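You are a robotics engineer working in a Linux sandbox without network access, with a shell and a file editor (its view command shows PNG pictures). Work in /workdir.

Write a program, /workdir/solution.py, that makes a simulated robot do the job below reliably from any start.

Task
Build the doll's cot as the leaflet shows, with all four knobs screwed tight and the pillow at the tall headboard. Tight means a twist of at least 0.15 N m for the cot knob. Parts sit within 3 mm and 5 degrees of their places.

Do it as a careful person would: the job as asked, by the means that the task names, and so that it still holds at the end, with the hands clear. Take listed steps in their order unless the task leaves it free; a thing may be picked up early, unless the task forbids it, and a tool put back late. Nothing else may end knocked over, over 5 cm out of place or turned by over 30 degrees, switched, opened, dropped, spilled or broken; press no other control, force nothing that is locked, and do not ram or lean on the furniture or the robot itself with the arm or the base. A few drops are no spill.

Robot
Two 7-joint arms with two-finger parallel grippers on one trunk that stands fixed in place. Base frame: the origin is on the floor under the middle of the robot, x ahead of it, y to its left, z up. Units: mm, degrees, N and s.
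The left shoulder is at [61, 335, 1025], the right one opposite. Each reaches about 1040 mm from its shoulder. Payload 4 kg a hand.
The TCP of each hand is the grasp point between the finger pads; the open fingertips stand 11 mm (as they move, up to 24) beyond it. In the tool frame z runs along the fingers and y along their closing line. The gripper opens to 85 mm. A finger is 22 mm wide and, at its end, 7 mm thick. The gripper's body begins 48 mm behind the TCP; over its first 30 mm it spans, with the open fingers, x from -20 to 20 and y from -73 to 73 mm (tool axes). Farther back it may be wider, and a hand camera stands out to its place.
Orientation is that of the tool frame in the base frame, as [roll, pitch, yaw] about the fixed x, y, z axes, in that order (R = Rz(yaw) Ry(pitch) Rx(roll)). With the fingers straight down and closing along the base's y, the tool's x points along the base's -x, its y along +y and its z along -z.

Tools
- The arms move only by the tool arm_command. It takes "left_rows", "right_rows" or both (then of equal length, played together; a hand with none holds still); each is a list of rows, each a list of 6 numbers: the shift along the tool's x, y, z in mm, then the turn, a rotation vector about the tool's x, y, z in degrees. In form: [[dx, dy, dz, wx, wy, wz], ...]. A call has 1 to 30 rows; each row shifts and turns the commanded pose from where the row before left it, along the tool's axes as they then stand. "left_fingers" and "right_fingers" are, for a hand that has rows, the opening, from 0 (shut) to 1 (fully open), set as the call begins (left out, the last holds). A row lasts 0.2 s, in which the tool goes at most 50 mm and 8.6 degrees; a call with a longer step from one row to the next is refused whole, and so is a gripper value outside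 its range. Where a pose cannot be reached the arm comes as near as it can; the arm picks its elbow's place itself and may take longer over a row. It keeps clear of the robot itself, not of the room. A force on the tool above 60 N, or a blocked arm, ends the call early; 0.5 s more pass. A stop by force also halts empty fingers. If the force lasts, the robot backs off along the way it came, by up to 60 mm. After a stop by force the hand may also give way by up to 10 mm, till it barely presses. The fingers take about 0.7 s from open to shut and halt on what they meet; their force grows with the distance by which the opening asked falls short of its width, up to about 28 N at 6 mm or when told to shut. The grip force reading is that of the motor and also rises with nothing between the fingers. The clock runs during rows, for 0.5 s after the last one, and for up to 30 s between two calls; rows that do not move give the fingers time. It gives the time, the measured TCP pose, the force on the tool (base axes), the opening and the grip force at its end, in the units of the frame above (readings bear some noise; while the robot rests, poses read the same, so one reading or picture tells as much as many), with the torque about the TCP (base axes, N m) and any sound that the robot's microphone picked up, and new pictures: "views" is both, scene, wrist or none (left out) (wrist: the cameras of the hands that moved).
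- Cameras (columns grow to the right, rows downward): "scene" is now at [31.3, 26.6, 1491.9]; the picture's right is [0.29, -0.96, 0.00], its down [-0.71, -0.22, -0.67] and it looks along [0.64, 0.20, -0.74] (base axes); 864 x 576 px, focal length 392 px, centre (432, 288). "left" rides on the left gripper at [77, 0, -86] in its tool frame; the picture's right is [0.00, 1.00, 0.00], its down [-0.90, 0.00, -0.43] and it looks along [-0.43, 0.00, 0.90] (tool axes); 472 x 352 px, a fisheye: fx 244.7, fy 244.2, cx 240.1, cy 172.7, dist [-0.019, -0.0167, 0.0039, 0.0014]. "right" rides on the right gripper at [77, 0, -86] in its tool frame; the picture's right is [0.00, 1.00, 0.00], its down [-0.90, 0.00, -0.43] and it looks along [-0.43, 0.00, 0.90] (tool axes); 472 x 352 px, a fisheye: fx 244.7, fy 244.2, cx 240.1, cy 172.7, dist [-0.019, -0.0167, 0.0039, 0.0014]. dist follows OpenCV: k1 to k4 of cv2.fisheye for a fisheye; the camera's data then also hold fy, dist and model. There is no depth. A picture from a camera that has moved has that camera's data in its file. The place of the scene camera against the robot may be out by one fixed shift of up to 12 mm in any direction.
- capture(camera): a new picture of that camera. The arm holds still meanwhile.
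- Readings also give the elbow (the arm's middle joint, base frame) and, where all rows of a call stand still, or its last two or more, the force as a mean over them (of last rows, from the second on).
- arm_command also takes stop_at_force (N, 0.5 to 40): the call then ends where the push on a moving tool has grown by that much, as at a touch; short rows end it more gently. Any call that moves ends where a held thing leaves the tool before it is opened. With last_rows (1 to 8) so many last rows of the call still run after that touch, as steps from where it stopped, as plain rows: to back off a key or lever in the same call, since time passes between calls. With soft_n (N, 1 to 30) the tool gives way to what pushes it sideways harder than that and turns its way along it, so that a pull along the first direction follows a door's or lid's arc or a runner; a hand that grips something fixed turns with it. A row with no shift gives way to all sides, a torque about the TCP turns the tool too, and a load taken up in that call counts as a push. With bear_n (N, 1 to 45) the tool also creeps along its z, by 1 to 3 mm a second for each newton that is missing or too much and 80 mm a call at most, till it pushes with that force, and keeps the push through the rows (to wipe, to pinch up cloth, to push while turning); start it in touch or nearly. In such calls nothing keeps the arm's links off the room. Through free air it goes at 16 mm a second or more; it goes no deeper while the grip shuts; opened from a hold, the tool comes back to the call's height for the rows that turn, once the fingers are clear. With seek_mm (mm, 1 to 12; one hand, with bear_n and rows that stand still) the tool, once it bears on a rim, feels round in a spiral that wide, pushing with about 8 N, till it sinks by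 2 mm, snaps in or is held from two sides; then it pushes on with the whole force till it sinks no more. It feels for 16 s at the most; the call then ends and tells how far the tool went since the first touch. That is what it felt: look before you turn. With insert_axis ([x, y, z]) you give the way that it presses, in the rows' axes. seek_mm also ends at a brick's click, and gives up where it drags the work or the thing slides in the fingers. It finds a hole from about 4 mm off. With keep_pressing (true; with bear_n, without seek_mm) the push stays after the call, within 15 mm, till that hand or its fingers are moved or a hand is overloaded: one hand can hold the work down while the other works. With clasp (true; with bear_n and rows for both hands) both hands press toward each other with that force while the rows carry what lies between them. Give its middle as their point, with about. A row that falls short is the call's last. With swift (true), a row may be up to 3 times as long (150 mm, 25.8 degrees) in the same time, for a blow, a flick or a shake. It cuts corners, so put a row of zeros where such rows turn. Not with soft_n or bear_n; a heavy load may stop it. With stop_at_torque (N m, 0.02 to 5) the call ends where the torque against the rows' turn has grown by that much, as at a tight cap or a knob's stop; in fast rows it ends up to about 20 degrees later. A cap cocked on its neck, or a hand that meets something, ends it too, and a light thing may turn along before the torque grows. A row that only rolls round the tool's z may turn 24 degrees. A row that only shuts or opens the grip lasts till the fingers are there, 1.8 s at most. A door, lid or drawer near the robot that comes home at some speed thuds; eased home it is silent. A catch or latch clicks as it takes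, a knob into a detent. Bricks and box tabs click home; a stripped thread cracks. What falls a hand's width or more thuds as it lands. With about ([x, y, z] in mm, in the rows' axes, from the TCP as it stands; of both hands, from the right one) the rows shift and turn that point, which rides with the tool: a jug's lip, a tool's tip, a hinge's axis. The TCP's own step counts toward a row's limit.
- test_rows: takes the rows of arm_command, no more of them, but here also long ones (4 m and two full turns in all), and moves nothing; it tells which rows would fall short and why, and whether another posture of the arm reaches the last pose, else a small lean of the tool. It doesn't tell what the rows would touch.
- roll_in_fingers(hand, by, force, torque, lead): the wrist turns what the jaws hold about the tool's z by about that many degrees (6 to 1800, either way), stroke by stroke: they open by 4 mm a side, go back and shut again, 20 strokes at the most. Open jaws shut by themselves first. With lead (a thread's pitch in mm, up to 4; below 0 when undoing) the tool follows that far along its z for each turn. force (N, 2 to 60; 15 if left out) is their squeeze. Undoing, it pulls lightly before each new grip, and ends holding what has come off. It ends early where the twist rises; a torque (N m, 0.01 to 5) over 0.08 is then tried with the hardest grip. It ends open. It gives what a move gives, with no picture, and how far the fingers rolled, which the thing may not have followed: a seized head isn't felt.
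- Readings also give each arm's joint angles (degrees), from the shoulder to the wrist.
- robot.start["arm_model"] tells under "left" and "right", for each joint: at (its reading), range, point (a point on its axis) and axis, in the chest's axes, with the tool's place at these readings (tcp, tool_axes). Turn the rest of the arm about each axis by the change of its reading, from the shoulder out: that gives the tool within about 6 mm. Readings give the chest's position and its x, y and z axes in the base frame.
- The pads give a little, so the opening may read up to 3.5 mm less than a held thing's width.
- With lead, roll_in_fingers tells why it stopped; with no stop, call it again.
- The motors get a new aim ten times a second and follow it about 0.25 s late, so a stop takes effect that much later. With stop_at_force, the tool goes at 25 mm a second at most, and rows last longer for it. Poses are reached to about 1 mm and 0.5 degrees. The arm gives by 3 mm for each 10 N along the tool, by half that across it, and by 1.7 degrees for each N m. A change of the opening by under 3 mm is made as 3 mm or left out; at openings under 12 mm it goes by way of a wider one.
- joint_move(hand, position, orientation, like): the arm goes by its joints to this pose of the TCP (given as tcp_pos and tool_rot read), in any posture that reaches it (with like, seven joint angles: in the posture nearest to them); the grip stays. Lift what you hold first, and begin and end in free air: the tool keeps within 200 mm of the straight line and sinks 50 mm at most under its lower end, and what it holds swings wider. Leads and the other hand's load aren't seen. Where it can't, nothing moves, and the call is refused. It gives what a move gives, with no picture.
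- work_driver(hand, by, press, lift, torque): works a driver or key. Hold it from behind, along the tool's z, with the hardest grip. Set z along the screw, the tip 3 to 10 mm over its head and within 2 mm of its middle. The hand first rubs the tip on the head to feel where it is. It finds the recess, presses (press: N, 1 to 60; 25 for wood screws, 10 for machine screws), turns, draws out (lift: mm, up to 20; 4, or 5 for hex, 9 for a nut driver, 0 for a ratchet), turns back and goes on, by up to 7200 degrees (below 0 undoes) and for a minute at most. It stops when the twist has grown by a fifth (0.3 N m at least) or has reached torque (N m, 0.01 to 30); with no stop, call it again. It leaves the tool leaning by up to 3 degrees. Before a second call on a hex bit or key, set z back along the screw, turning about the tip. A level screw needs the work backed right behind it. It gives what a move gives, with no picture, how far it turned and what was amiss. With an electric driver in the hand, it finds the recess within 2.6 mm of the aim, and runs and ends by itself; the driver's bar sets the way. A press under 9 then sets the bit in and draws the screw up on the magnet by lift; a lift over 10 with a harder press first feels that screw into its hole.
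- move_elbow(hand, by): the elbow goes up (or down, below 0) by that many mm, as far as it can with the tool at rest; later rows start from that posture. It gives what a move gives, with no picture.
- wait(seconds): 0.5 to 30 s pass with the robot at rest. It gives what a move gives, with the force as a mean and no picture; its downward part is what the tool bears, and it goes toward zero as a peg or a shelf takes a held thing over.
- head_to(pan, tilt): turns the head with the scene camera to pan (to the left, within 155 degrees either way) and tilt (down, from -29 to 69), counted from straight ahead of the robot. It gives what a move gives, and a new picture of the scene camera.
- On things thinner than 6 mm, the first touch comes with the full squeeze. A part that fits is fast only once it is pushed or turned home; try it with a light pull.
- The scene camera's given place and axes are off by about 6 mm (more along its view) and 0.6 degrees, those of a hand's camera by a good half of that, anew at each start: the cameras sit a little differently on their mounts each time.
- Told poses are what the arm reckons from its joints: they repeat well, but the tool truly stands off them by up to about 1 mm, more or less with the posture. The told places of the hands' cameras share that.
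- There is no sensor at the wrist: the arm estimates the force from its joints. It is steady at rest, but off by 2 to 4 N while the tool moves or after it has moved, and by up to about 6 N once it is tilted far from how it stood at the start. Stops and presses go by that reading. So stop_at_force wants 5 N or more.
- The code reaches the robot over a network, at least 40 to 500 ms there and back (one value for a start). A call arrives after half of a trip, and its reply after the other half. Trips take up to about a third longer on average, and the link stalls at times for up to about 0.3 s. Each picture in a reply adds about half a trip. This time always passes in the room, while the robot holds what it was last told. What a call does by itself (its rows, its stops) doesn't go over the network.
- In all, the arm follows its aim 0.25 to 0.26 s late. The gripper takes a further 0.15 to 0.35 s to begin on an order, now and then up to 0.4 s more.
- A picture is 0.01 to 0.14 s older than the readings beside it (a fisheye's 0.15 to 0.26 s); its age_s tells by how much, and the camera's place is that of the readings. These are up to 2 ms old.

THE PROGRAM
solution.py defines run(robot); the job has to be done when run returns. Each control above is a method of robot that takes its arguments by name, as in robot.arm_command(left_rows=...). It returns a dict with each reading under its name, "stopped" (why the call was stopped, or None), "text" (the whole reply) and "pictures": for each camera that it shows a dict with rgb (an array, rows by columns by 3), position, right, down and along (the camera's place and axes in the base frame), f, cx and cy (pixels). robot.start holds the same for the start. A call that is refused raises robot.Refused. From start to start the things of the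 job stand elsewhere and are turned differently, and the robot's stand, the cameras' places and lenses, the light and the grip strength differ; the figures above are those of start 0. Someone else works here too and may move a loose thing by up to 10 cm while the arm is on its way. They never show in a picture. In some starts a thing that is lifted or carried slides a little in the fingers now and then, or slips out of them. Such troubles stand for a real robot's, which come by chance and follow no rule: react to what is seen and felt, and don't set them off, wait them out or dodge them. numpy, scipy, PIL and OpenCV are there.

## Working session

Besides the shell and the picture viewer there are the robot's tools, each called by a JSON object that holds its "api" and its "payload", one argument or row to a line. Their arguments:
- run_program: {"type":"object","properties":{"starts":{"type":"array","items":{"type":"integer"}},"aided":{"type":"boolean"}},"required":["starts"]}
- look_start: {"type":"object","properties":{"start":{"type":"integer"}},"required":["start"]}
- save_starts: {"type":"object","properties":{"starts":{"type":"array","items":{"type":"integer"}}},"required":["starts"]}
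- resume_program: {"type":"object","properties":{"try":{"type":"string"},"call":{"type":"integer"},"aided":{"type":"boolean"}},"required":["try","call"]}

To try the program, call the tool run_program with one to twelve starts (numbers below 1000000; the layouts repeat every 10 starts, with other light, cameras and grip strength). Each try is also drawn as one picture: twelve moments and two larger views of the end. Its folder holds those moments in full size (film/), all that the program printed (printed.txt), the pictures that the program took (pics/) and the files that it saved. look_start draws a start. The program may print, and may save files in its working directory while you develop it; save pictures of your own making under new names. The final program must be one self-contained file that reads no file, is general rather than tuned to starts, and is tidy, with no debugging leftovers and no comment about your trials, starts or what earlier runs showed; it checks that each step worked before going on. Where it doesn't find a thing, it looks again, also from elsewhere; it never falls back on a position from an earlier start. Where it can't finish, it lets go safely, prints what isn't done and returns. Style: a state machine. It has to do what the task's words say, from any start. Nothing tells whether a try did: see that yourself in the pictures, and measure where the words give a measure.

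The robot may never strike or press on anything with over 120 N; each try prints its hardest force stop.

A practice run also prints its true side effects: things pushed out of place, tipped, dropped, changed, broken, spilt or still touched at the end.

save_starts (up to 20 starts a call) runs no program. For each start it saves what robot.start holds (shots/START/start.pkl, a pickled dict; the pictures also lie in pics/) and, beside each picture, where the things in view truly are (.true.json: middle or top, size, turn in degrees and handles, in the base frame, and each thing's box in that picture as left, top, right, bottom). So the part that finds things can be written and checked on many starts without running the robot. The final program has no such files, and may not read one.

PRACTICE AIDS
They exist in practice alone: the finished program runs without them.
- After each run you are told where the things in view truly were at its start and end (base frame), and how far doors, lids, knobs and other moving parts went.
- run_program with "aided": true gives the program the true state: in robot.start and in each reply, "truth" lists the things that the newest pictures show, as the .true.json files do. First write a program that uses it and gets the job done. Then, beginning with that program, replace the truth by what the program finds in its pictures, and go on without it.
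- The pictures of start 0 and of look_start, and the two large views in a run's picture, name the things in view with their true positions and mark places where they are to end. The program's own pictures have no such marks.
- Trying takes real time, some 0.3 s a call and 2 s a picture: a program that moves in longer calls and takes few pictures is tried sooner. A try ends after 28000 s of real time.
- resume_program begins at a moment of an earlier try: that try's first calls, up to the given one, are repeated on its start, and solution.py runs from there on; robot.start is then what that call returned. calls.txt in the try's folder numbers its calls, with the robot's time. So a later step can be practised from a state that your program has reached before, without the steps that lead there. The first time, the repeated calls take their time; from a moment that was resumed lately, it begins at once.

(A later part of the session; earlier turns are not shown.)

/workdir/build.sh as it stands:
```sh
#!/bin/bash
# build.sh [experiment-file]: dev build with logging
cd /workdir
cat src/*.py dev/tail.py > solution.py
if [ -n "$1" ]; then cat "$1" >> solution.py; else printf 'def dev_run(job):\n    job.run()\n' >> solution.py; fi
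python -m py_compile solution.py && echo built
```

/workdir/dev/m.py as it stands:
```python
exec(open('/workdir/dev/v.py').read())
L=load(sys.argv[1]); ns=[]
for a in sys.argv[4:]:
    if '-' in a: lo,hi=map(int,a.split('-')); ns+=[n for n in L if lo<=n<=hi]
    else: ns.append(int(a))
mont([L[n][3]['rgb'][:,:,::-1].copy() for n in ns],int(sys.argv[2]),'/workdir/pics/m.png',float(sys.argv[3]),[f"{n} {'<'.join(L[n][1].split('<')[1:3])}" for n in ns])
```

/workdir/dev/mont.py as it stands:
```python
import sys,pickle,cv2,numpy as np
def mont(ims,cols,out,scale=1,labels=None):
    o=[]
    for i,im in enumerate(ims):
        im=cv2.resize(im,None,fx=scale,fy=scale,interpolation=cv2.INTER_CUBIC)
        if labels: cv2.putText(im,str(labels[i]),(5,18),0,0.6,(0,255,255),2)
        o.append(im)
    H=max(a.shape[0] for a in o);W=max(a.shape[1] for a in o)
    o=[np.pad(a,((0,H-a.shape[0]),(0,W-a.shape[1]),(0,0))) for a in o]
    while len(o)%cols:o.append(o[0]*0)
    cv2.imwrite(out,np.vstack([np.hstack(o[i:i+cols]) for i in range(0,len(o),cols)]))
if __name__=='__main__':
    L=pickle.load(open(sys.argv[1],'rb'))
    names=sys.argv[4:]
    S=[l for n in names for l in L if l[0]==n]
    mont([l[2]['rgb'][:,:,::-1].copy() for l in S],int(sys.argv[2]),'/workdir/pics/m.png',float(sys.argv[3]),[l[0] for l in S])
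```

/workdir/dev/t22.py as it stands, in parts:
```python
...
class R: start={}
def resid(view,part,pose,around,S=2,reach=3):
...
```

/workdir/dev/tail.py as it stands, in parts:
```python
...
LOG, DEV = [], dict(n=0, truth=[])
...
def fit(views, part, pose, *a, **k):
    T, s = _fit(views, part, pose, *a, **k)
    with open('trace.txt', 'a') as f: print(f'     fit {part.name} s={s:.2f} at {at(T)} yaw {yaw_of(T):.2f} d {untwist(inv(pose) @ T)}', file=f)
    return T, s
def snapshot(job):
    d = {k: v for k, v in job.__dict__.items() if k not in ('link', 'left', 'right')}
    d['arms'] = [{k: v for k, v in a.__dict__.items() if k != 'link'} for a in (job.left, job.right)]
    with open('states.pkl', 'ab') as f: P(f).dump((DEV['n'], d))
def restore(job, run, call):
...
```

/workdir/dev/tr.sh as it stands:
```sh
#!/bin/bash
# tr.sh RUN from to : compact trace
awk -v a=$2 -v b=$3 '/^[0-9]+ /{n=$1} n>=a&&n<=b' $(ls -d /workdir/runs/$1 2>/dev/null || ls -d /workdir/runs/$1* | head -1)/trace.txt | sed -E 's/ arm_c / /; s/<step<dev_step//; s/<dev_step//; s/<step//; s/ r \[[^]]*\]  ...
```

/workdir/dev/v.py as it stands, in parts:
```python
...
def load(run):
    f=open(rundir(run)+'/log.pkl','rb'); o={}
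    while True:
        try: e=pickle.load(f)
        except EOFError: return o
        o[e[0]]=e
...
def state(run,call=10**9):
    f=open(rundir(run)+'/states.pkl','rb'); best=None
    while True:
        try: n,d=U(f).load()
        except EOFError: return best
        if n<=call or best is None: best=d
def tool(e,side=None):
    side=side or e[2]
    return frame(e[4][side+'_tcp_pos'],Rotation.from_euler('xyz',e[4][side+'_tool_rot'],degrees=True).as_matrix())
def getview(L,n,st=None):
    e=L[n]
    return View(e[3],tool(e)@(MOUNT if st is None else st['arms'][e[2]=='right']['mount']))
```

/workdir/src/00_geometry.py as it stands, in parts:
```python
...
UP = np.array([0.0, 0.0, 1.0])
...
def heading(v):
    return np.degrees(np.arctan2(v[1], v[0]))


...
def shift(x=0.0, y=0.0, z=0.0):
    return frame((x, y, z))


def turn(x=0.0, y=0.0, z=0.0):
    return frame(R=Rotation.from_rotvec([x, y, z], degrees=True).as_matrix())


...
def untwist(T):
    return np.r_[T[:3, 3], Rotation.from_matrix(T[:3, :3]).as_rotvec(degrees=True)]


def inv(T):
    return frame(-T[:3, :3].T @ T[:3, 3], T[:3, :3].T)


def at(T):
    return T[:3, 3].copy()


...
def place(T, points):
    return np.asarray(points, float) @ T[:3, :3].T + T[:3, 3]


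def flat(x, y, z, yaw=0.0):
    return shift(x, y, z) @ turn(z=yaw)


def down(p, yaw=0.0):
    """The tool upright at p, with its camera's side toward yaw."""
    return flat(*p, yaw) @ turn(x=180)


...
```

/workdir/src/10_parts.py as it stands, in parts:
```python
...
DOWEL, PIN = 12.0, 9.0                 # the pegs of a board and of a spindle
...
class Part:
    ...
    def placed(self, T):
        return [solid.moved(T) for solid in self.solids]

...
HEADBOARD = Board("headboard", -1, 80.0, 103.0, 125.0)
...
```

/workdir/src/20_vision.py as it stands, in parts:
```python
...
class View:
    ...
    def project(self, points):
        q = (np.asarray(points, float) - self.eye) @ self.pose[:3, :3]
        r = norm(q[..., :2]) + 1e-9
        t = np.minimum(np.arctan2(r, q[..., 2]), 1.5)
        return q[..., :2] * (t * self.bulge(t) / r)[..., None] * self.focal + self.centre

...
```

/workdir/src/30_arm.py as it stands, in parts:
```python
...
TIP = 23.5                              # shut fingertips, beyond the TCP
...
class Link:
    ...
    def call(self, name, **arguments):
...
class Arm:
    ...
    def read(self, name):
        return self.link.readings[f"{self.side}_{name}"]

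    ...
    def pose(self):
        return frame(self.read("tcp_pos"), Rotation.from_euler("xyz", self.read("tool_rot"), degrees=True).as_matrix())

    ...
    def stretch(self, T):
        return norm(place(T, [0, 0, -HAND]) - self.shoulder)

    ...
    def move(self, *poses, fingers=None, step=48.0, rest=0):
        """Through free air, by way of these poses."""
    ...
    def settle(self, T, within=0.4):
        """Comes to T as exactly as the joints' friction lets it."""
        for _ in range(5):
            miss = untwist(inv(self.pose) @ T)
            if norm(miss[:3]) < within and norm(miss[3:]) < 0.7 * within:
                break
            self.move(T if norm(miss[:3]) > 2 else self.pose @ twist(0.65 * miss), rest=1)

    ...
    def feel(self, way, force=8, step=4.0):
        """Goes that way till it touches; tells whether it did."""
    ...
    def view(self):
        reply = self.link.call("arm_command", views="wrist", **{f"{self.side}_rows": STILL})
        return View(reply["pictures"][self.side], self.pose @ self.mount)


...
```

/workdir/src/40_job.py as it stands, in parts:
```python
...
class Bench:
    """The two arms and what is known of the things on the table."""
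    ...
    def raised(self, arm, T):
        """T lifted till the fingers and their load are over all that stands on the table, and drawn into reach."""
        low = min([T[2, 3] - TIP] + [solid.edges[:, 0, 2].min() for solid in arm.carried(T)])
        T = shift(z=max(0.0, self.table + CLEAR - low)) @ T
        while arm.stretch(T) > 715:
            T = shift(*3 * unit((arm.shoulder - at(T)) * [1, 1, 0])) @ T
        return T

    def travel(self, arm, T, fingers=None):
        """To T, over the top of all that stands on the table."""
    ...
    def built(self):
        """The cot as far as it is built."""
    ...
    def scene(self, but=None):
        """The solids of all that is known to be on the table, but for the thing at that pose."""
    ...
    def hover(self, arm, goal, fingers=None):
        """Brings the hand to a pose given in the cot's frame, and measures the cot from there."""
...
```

View /workdir/pics/m.png

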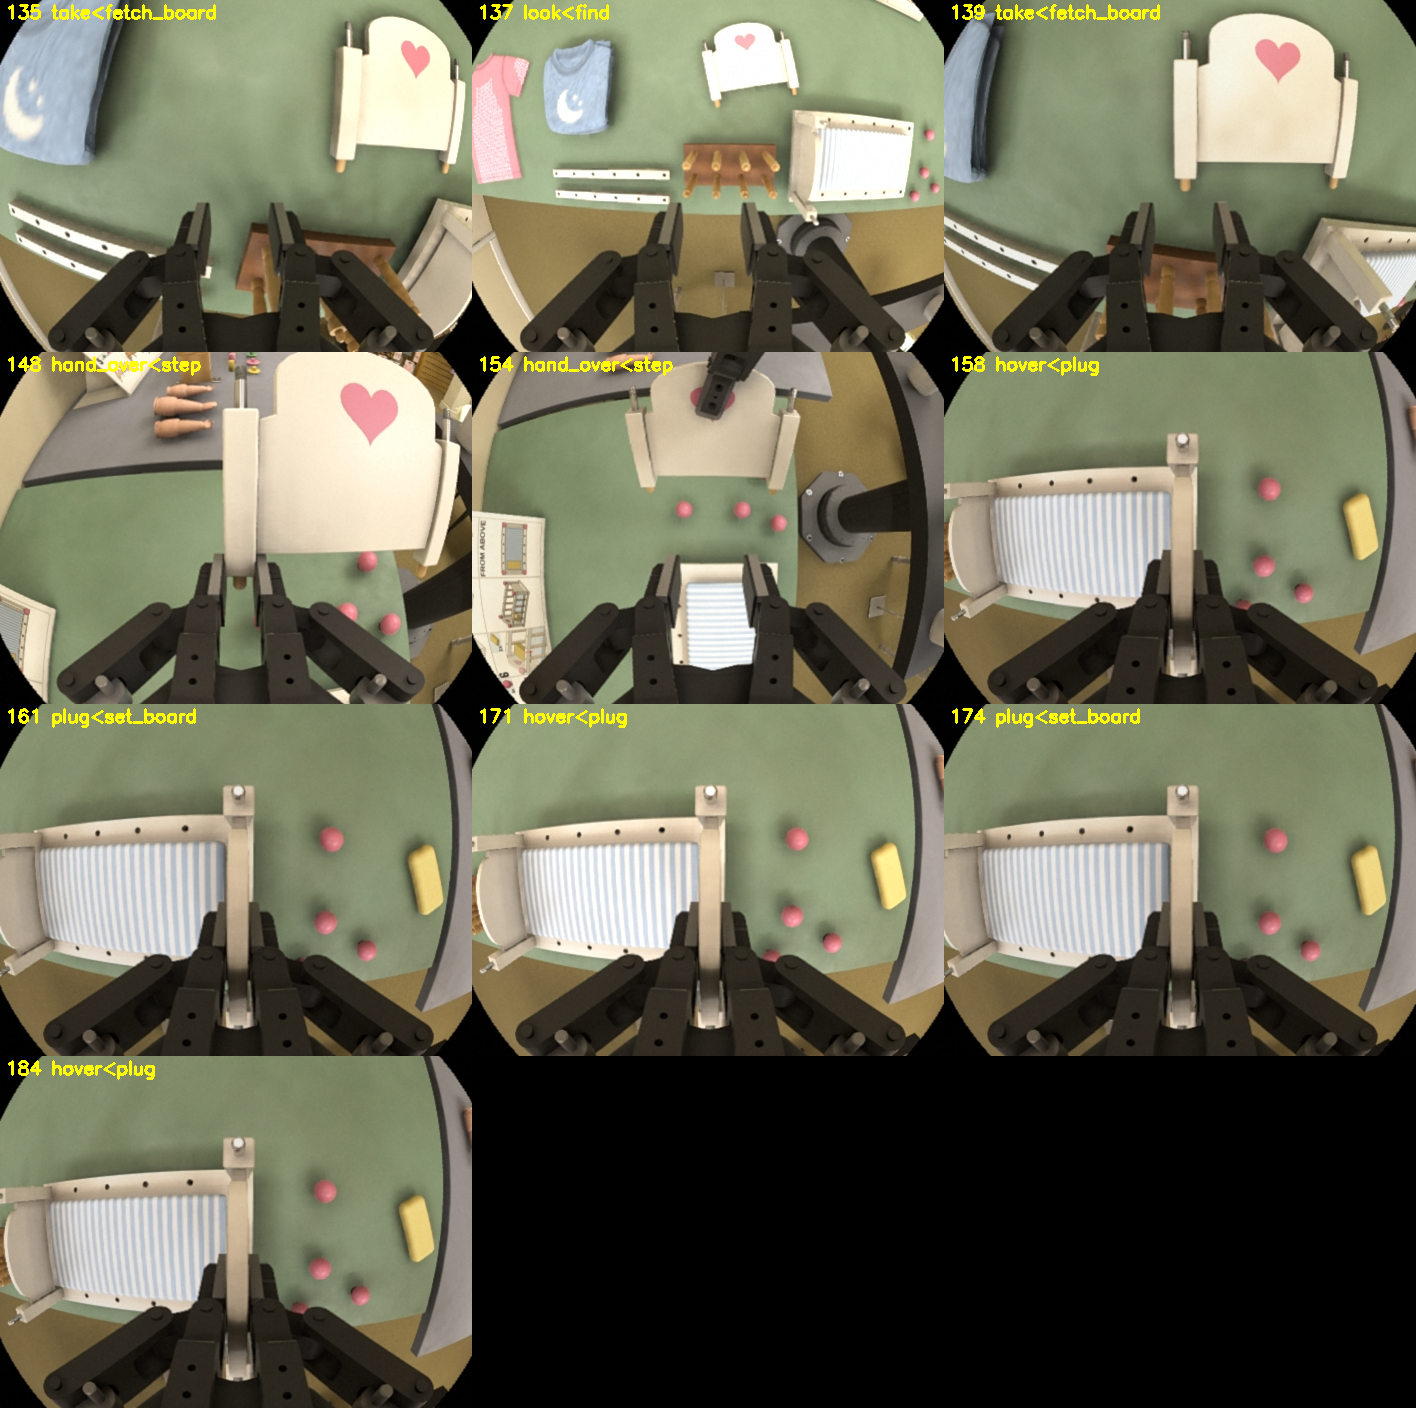

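```bash
cd /workdir && cat > dev/e4.py <<'E'
def dev_run(job):
    DEV['loud']=1
    restore(job,'024_start20',156)
    arm,w,board=job.right,job.left,HEADBOARD
    rest=shift(0,-9,DOWEL)@board.seat
    job.hover(arm, shift(z=20) @ rest @ inv(arm.held))
    goal = job.cot @ rest @ inv(arm.held)
    arm.settle(shift(z=18) @ goal, 1.0)
    arm.feel(-35 * UP, 7, 2.0)
    arm.held = inv(arm.pose) @ shift(z=goal[2, 3] - arm.pose[2, 3]) @ arm.pose @ arm.held
    snapshot(job)
    for x,y,z,lean in ((10,-10,60,12),(-10,-10,50,18),(20,-20,50,10)):
        T=job.cot@shift(x,y,z+TIP)@turn(y=lean)@down((0,0,0),-90)
        if w.pose[2,3]>1050: job.travel(w,T,fingers=0)
        else: w.move(T)
        w.view()
        print(at(T),w.stretch(T),w.read('joint angles'),arm.read('force'),at(arm.pose))
    w.move(job.raised(w,w.pose))
    job.link.call('capture',camera='scene')
E
./build.sh dev/e4.py
```

```text
built
```

{"api": "resume_program", "payload": {
  "try": "024_start20",
  "call": 156,
  "aided": true
}}

```text
start 20: the program ran to its end; ended at 377 s after 13 calls; force stops 0; side effects: cot head is still touched; picture: runs/025_start20/film.png
truly, at the start (base frame, mm): cot base middle [803.0, 255.0, 764.0], turned -98.0 degrees; cot headboard middle [749.0, 549.0, 748.0], turned -168.0 degrees; cot footboard middle [829.0, -23.0, 748.0], turned -147.0 degrees; cot spindle middle [580.0, 565.0, 798.0], turned -90.0 degrees; cot spindle middle [580.0, 525.0, 798.0], turned -90.0 degrees; cot spindle middle [580.0, 485.0, 798.0], turned -90.0 degrees; cot spindle middle [580.0, 445.0, 798.0], turned -90.0 degrees; cot spindle middle [620.0, 565.0, 798.0], turned -90.0 degrees; cot spindle middle [620.0, 525.0, 798.0], turned -90.0 degrees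; cot spindle middle [620.0, 485.0, 798.0], turned -90.0 degrees; cot spindle middle [620.0, 445.0, 798.0], turned -90.0 degrees; cot rail middle [555.0, 241.0, 747.0], turned -78.0 degrees; cot rail middle [632.0, 232.0, 747.0], turned 95.0 degrees; cot pillow middle [641.0, -93.0, 751.0], turned -64.0 degrees; cot knob middle [538.0, 73.0, 754.0], turned 165.0 degrees; cot knob middle [556.0, -6.0, 754.0], turned -109.0 degrees
truly, at the end (base frame, mm): cot base middle [621.0, 267.0, 764.0], turned -89.0 degrees; cot headboard middle [631.0, 145.0, 841.0], turned -89.0 degrees; cot footboard middle [620.0, 389.0, 820.0], turned 90.0 degrees; cot spindle middle [580.0, 565.0, 798.0], turned -90.0 degrees; cot spindle middle [580.0, 525.0, 798.0], turned -90.0 degrees; cot spindle middle [580.0, 485.0, 798.0], turned -90.0 degrees; cot spindle middle [580.0, 445.0, 798.0], turned -90.0 degrees; cot spindle middle [620.0, 565.0, 798.0], turned -90.0 degrees; cot spindle middle [620.0, 525.0, 798.0], turned -90.0 degrees; cot spindle middle [620.0, 485.0, 798.0], turned -90.0 degrees; cot spindle middle [620.0, 445.0, 798.0], turned -90.0 degrees; cot rail middle [535.0, 744.0, 747.0], turned 90.0 degrees; cot rail middle [582.0, 741.0, 747.0], turned -90.0 degrees; cot pillow middle [641.0, -93.0, 751.0], turned -64.0 degrees; cot knob middle [538.0, 73.0, 754.0], turned 165.0 degrees; cot knob middle [556.0, -6.0, 754.0], turned -109.0 degrees
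restored state of call 156
[630.5  276.94 855.65] 585.2921887381711 [-5.4, 45.8, -7.7, 75.4, -7.5, 59.0, 3.5] [0.7, 0.0, 1.8] [628.1 145.1 886. ]
[630.72 256.94 845.65] 581.5956261430094 [-8.3, 47.7, -11.2, 76.1, -11.7, 57.4, 6.3] [0.7, 0.1, 2.0] [628.1 145.1 886. ]
[640.4  287.05 845.65] 593.301957119425 [-4.5, 47.6, -6.3, 73.0, -6.3, 59.7, 2.6] [0.6, 0.0, 1.9] [628.1 145.  886. ]
END ['boards (1)', 'spindles (8)', 'rails (2)', 'knobs (4)', 'pillow (1)']
```

```bash
cd /workdir && python dev/m.py 025_start20 2 2 160-170; dev/tr.sh 025 156 170 200
```

```text
157 359.0 r move<travel<hover  p [630.3, 146.2, 909.0] F [0.0, 0.1, 0.5] op 7.9 37.6 j [48, 59, 13, 39, 0, 69, -42]  
158 360.1 r view<hover {'views': 'wrist'} p [629.8, 145.7, 906.0] F [-0.5, 0.9, 1.1] op 7.9 37.8 j [48, 59, 13, 39, 0, 70, -42]  
     truth base(621,267,764)@-89.0/0 head(633,146,860)@-89.0/1 foot(620,389,820)@90.0/0 rail(535,744,747)@90.0/0 rail(582,741,747)@-90.0/0 pill(641,-93,751)@-64.0/0 knob(538,73,754)@165.0/0 knob(556,-
     fit cot s=0.94 at [620.61 266.84 772.15] yaw 90.61 d [ 0.01  0.32  0.    0.    0.   -0.01]
159 361.7 r move<settle  p [628.1, 144.9, 903.6] F [-0.4, 1.1, 0.4] op 7.9 37.9 j [49, 59, 13, 39, 0, 69, -43]  
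160 365.1 r slide<feel {'stop_at_force': 7} p [628.1, 145.4, 886.0] F [0.3, 0.2, 2.5] op 7.9 37.7 j [49, 60, 13, 41, 1, 67, -43] stopped in row 13 (right hand): the force on the tool changed by as muc
161 366.2 l move<travel  p [440.0, 470.2, 1079.8] F [-0.1, -0.7, -1.9] op 36.0 0.0 j [-22, 13, -2, 86, 0, 82, 20]  
162 369.1 l move<travel {'fingers': 0.0} p [631.0, 277.2, 856.2] F [0.8, 0.0, 0.8] op 0.0 29.2 j [-6, 46, -8, 75, -8, 59, 4]  
163 370.2 l view {'views': 'wrist'} p [630.8, 277.2, 856.3] F [0.6, 0.0, 0.8] op 0.0 29.9 j [-5, 46, -8, 75, -8, 59, 4]  
     truth base(621,267,764)@-89.0/0 head(631,145,841)@-89.0/0 foot(620,389,820)@90.0/0 rail(535,744,747)@90.0/0 rail(582,741,747)@-90.0/0 pill(641,-93,751)@-64.0/0 knob(538,73,754)@165.0/0 knob(556,-
164 371.5 l move  p [631.0, 256.1, 845.1] F [2.0, 0.6, 0.7] op 0.0 29.3 j [-8, 48, -11, 76, -12, 57, 6]  
165 372.6 l view {'views': 'wrist'} p [630.7, 256.3, 845.2] F [1.8, 0.6, 0.7] op 0.0 29.1 j [-8, 48, -11, 76, -12, 57, 6]  
     truth base(621,267,764)@-89.0/0 head(631,145,841)@-89.0/0 foot(620,389,820)@90.0/0 rail(535,744,747)@90.0/0 rail(582,741,747)@-90.0/0 pill(641,-93,751)@-64.0/0 knob(538,73,754)@165.0/0 knob(556,-
166 373.9 l move  p [639.6, 287.1, 845.8] F [2.5, -0.5, 0.4] op 0.0 29.7 j [-5, 48, -6, 73, -6, 60, 3]  
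167 375.1 l view {'views': 'wrist'} p [639.9, 287.6, 846.2] F [3.1, -1.0, 0.2] op 0.0 29.5 j [-4, 48, -6, 73, -6, 60, 3]  
     truth base(621,267,764)@-89.0/0 head(631,145,841)@-89.0/0 foot(620,389,820)@90.0/0 rail(535,744,747)@90.0/0 rail(582,741,747)@-90.0/0 pill(641,-93,751)@-64.0/0 knob(538,73,754)@165.0/0 knob(556,-
168 376.6 l move  p [640.4, 288.0, 935.5] F [0.5, -0.1, -0.6] op 0.0 29.0 j [-4, 42, -6, 66, -6, 72, 1]  
169 376.6 s captu   p [640.4, 288.0, 935.5] F [0.5, -0.1, -0.6] op 0.0 29.0 j [-4, 42, -6, 66, -6, 72, 1]  {'taken': ''}
     truth base(621,267,764)@-89.0/0 head(631,145,841)@-89.0/0 foot(620,389,820)@90.0/0 rail(535,744,747)@90.0/0 rail(582,741,747)@-90.0/0 pill(641,-93,751)@-64.0/0 knob(538,73,754)@165.0/0 knob(556,-
```

View /workdir/pics/m.png

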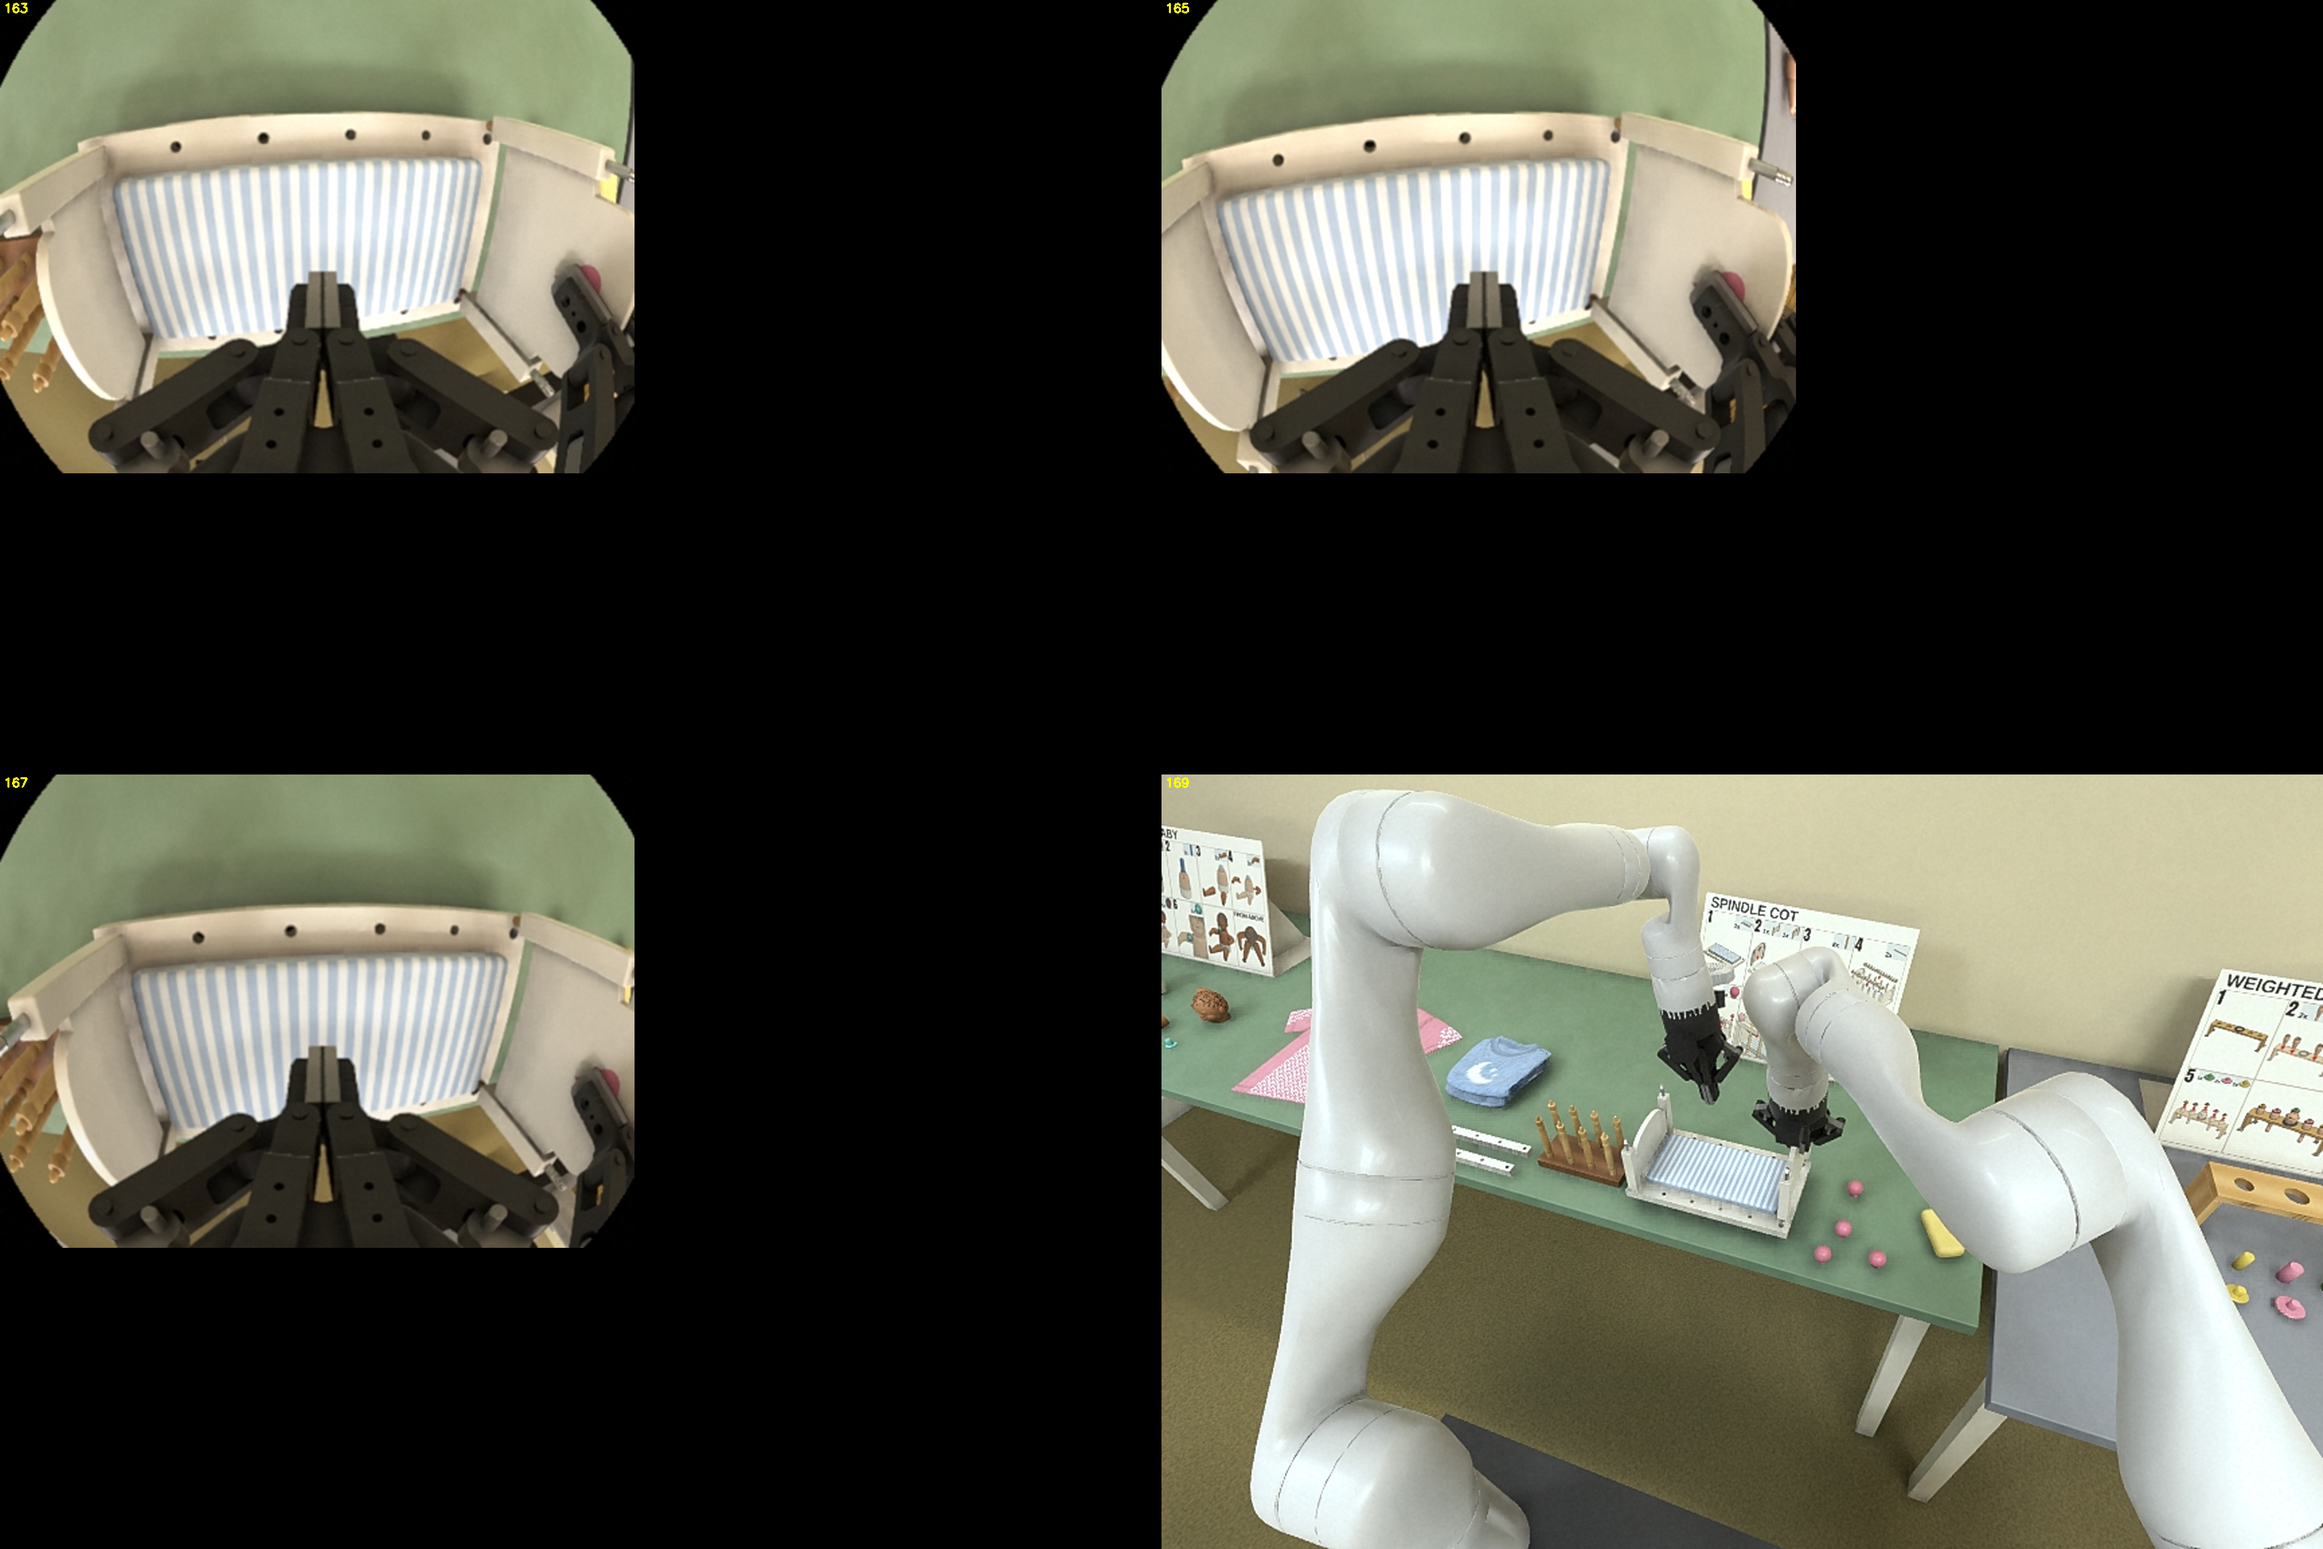

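```bash
cd /workdir/dev && cat > t25.py <<'E'
from v import *
L=load('025_start20'); st=state('025_start20')
ims=[]
for n in (163,165,167):
    v=getview(L,n,st); row=[]
    for y in (-66,66):
        u=v.project(place(st['cot'],[-122,y-4,4])).round().astype(int)
        row.append(cv2.resize(v.rgb[u[1]-22:u[1]+22,u[0]-22:u[0]+22,::-1].copy(),None,fx=8,fy=8,interpolation=cv2.INTER_CUBIC))
    ims.append(np.vstack(row))
cv2.imwrite('/workdir/pics/m.png',np.hstack(ims))
E
python t25.py
```

```text
(no output)
```

View /workdir/pics/m.png

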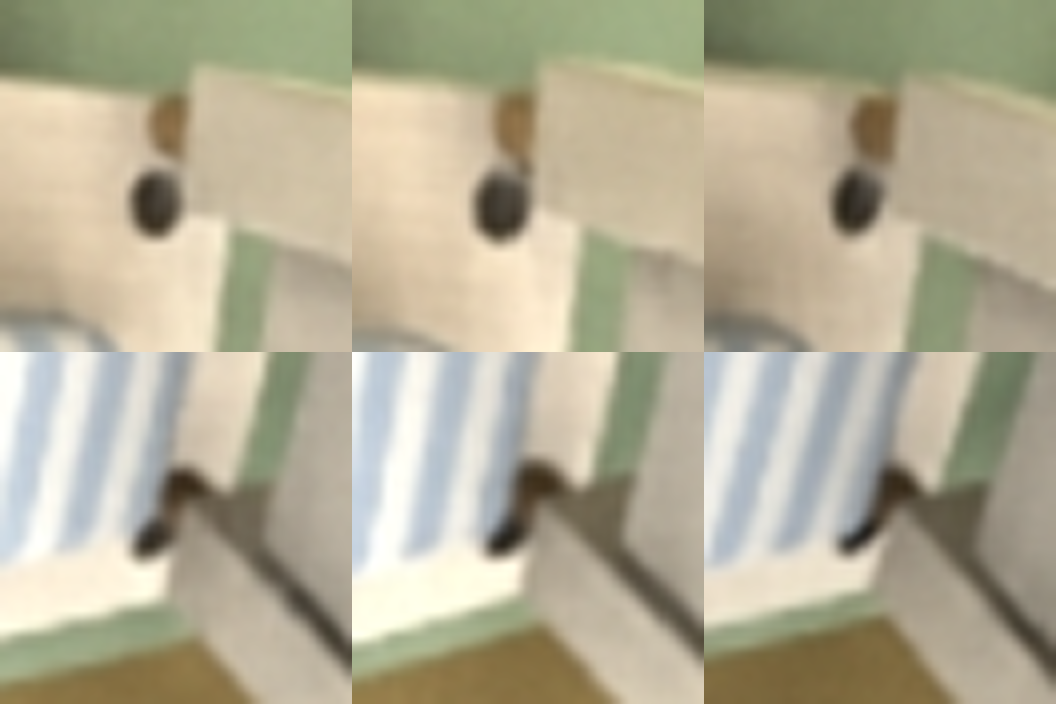

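```bash
cd /workdir/dev && cat > t26.py <<'E'
from v import *
exec(open('/workdir/dev/t22.py').read().split("class R")[1].join(["class R",""]).split("ims=[]")[0])
run=sys.argv[1]
L=load(run); st=state(run,161)
job=Bench(R()); job.__dict__.update({k:v for k,v in st.items() if k!='arms'})
a=st['arms'][1]; b=HEADBOARD; ims=[]
for n in (163,165,167):
    e=L[n]; v=getview(L,n,st); B=tool(e,'right')@a['held']
    tb=[t for t in e[5] if 'head' in t['name']][0]; tc=[t for t in e[5] if 'base' in t['name']][0]
    if n==163: print(tb,tc)
    for free in ((0,1,5),range(6)):
        cot,s=fit([v],job.built(),job.cot,free,around=job.scene(but=job.cot)+b.placed(B))
        B1=cot@inv(job.cot)@B
        T,s2=fit([v],b,B1,(0,2,4),job.built().placed(cot))
        rel=inv(cot)@T
        C=flat(*tc['centre'][:2],772,tc['yaw']+180)
        print(n,'cot',untwist(inv(job.cot)@cot),round(s,2),'board',untwist(inv(B1)@T),round(s2,2),'rel',place(rel,[0,56.5,0]),round(heading(rel[:3,2]),2),'true',place(inv(C),tb['centre']),tb['yaw']-tc['yaw'])
    ims.append(resid(v,b,T,job.built().placed(cot)))
ims.append(resid(v,job.built(),cot,b.placed(T)))
cv2.imwrite('/workdir/pics/m.png',np.vstack([np.hstack(ims[i:i+2]) for i in range(0,len(ims),2)]))
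E
python t26.py 025_start20
```

```text
{'name': 'cot headboard', 'centre': [631.0, 145.0, 841.0], 'size': [16.0, 148.0, 137.0], 'yaw': -89.0, 'tilt': 0, 'foot_top_z': [772.0, 909.0]} {'name': 'cot base', 'centre': [621.0, 267.0, 764.0], 'size': [268.0, 156.0, 48.0], 'yaw': -89.0, 'tilt': 0, 'foot_top_z': [740.0, 788.0]}
163 cot [ 0.04 -0.1   0.    0.    0.   -0.07] 0.99 board [-0.25 -0.   -0.47  0.    0.33 -0.  ] 0.9 rel [-122.42   -9.31   68.51] 0.36 true [-122.16   -7.87   69.  ] 0.0
163 cot [-0.01 -0.03 -0.27 -0.03  0.05 -0.09] 0.99 board [-0.36 -0.   -0.59  0.    0.32  0.  ] 0.9 rel [-122.55   -9.43   68.52] 0.36 true [-122.16   -7.87   69.  ] 0.0
165 cot [-0.17  0.06  0.    0.    0.   -0.03] 0.96 board [-0.36 -0.   -0.3   0.    0.14 -0.  ] 0.74 rel [-122.26   -9.34   68.51] 0.17 true [-122.16   -7.87   69.  ] 0.0
165 cot [-0.27  0.14 -0.52  0.04  0.06 -0.06] 0.95 board [-0.42 -0.   -0.6   0.    0.05  0.  ] 0.72 rel [-122.55   -9.41   68.51] 0.09 true [-122.16   -7.87   69.  ] 0.0
167 cot [-0.09  0.73  0.    0.    0.   -0.12] 0.95 board [-0.97 -0.   -0.37  0.    0.19 -0.  ] 0.83 rel [-122.42   -9.95   68.51] 0.22 true [-122.16   -7.87   69.  ] 0.0
167 cot [-0.29  0.83 -0.13  0.3  -0.15 -0.08] 0.97 board [-0.58 -0.   -0.59 -0.   -0.37 -0.  ] 0.81 rel [-122.65   -9.57   68.51] -0.34 true [-122.16   -7.87   69.  ] 0.0
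```

View /workdir/pics/m.png

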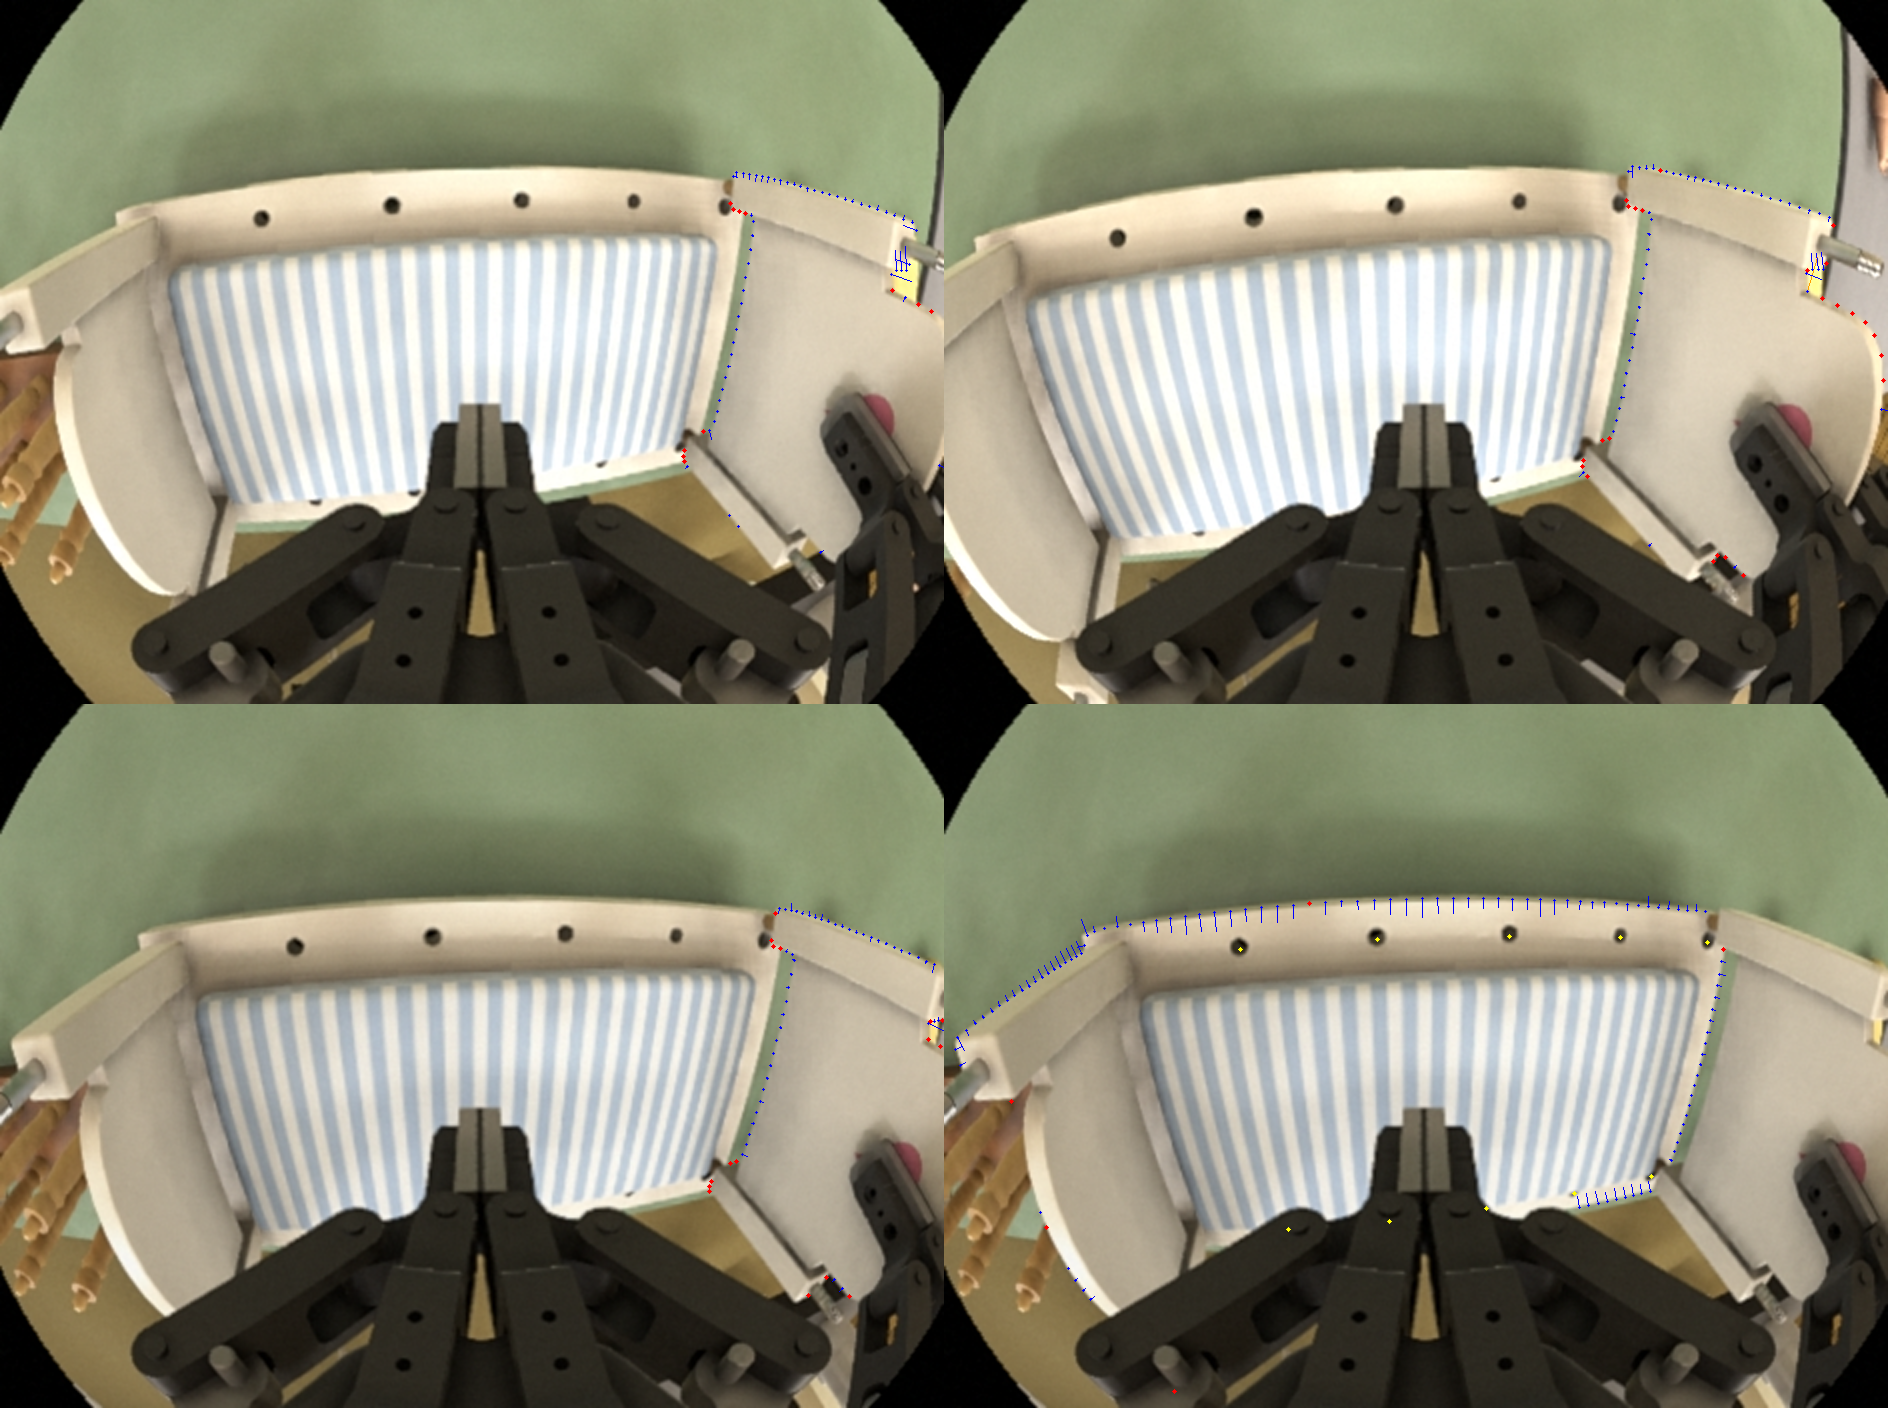

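```bash
cd /workdir && for r in runs/024_start*; do echo $r; grep -E "## (footboard|high|== set_board|== press|press|TROUBLE|LOST)" $r/trace.txt | awk '/== press/{c++} c<1' | cut -c1-110; done; for r in runs/024_start*; do echo $r $(grep -E "## (== |LOST)" $r/trace.txt | head -14 | cut -c6- | tr -d '=\n'); done
```

```text
runs/024_start1
  ## footboard in hand [-0.32  0.1  -1.77  0.94  0.61 -0.1 ] 0.73
  ## footboard in hand [ 1.2  -0.2  -0.    0.    0.    0.04] 0.94
  ## == set_board
  ## footboard slid -0.6
  ## footboard in hand [-1.56  0.   -0.21  0.    0.    0.  ] 0.54
  ## high [-0.5 -0.  10.8]
  ## footboard slid -0.0
  ## footboard in hand [ 0.74 -0.    0.28  0.   -0.   -0.  ] 0.61
  ## high [ 0.2 -0.1 -0. ]
runs/024_start20
  ## footboard in hand [-0.12  0.26 -1.22  0.46 -0.43  0.2 ] 0.62
  ## footboard in hand [-0.51 -0.11 -0.    0.    0.   -0.33] 0.88
  ## == set_board
  ## footboard slid 0.4
  ## footboard in hand [-0.47  0.   -0.02  0.    0.   -0.  ] 0.6
  ## high [0.6 0.2 0. ]
runs/024_start21
  ## TROUBLE clear_way there is no free place for the rail
  ## TROUBLE clear_way there is no free place for the rail
  ## TROUBLE clear_way there is no free place for the rail
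  ## TROUBLE clear_way there is no free place for the rail
runs/024_start22
  ## TROUBLE park the left hand was stopped: stopped in row 4 (left hand): the held thing left the tool; the c
  ## LOST rail [619.87 250.45 920.29]
  ## TROUBLE clear_way the fingers met something over the rail
  ## footboard in hand [-0.05  0.4  -1.33  0.47 -0.79 -0.04] 0.64
  ## footboard in hand [ 0.78 -0.18 -0.   -0.   -0.   -0.03] 0.9
  ## == set_board
  ## footboard slid -0.1
  ## footboard in hand [ 0.7  -0.    0.03 -0.    0.    0.  ] 0.64
  ## high [ 0.6  0.1 -0. ]
runs/024_start23
  ## footboard in hand [-0.22  0.25 -3.36  2.24  0.82  0.19] 0.6
  ## footboard in hand [-1.01 -0.04  0.   -0.   -0.   -0.38] 0.94
  ## == set_board
  ## footboard slid -0.3
  ## footboard in hand [ 0.99 -0.   -0.21 -0.    0.    0.  ] 0.61
  ## high [ 0.2 -0.2  0.2]
runs/024_start24
  ## TROUBLE clear_way there is no free place for the rail
  ## TROUBLE clear_way there is no free place for the rail
  ## TROUBLE clear_way there is no free place for the rail
  ## TROUBLE clear_way there is no free place for the rail
runs/024_start25
  ## TROUBLE clear_way there is no free place for the rail
  ## TROUBLE clear_way there is no free place for the rail
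  ## TROUBLE clear_way there is no free place for the rail
  ## TROUBLE clear_way there is no free place for the rail
runs/024_start26
  ## footboard in hand [-0.01  0.22 -1.8   0.97  0.43  0.26] 0.58
  ## footboard in hand [-0.17  0.22  0.    0.    0.   -0.33] 0.87
  ## == set_board
  ## footboard slid -0.1
  ## footboard in hand [ 0.21 -0.   -0.02  0.   -0.   -0.  ] 0.57
  ## high [ 0.4  0.3 -0. ]
runs/024_start27
  ## footboard in hand [-0.06 -0.38 -1.89  1.33  0.95  0.27] 0.69
  ## footboard in hand [ 0.77 -0.47  0.    0.    0.   -0.02] 0.82
  ## == set_board
  ## footboard slid -0.4
  ## footboard in hand [ 1.26 -0.   -0.08  0.   -0.    0.  ] 0.58
  ## high [ 0.3 -0.  -0.2]
runs/024_start28
  ## TROUBLE clear_way there is no free place for the rail
  ## TROUBLE clear_way there is no free place for the rail
  ## TROUBLE clear_way there is no free place for the rail
  ## TROUBLE clear_way there is no free place for the rail
runs/024_start29
  ## footboard in hand [ -0.09  -0.19  -1.88  -3.63 -11.27   0.27] 0.43
  ## footboard in hand [-0.81  0.19 -0.    0.    0.   -1.64] 0.9
  ## == set_board
  ## footboard slid 0.1
  ## footboard in hand [ 0.07 -0.   -0.36  0.    0.   -0.  ] 0.65
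  ## high [ 0.2  0.4 -0.2]
runs/024_start3
  ## TROUBLE park the left hand was stopped: stopped in row 4 (left hand): the held thing left the tool; the c
  ## LOST rail [544.22 228.59 919.32]
  ## footboard in hand [-0.19  0.27 -4.92  2.75  0.25 -0.11] 0.51
  ## footboard in hand [-0.79 -0.07  0.    0.   -0.   -0.22] 0.88
  ## == set_board
  ## footboard slid -0.1
  ## footboard in hand [ 1.57 -0.    0.13  0.   -0.    0.  ] 0.9
  ## high [ 0.6  0.6 -0. ]
runs/024_start1 survey clear_way park clear_way park fetch_board hand_over set_board press_board bring_near press_board fetch_board hand_over set_board
runs/024_start20 survey clear_way park clear_way park fetch_board hand_over set_board press_board bring_near press_board fetch_board recover fetch_board
runs/024_start21 survey clear_way park clear_way recover clear_way recover clear_way recover clear_way
runs/024_start22 survey clear_way park recoverLOST rail [619.87 250.45 920.29] clear_way recover clear_way park clear_way park fetch_board hand_over set_board
runs/024_start23 survey clear_way park clear_way park clear_way park fetch_board hand_over set_board press_board bring_near press_board fetch_board
runs/024_start24 survey clear_way park clear_way recover clear_way recover clear_way recover clear_way
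runs/024_start25 survey clear_way park clear_way recover clear_way recover clear_way recover clear_way
runs/024_start26 survey clear_way park clear_way park clear_way park clear_way park fetch_board hand_over set_board press_board bring_near
runs/024_start27 survey clear_way park clear_way park clear_way park fetch_board hand_over set_board press_board bring_near press_board fetch_board
runs/024_start28 survey clear_way park clear_way recover clear_way recover clear_way recover clear_way
runs/024_start29 survey clear_way park clear_way park fetch_board hand_over set_board press_board bring_near press_board fetch_board hand_over set_board
runs/024_start3 survey clear_way park clear_way park recoverLOST rail [544.22 228.59 919.32] clear_way park clear_way park fetch_board hand_over set_board
```

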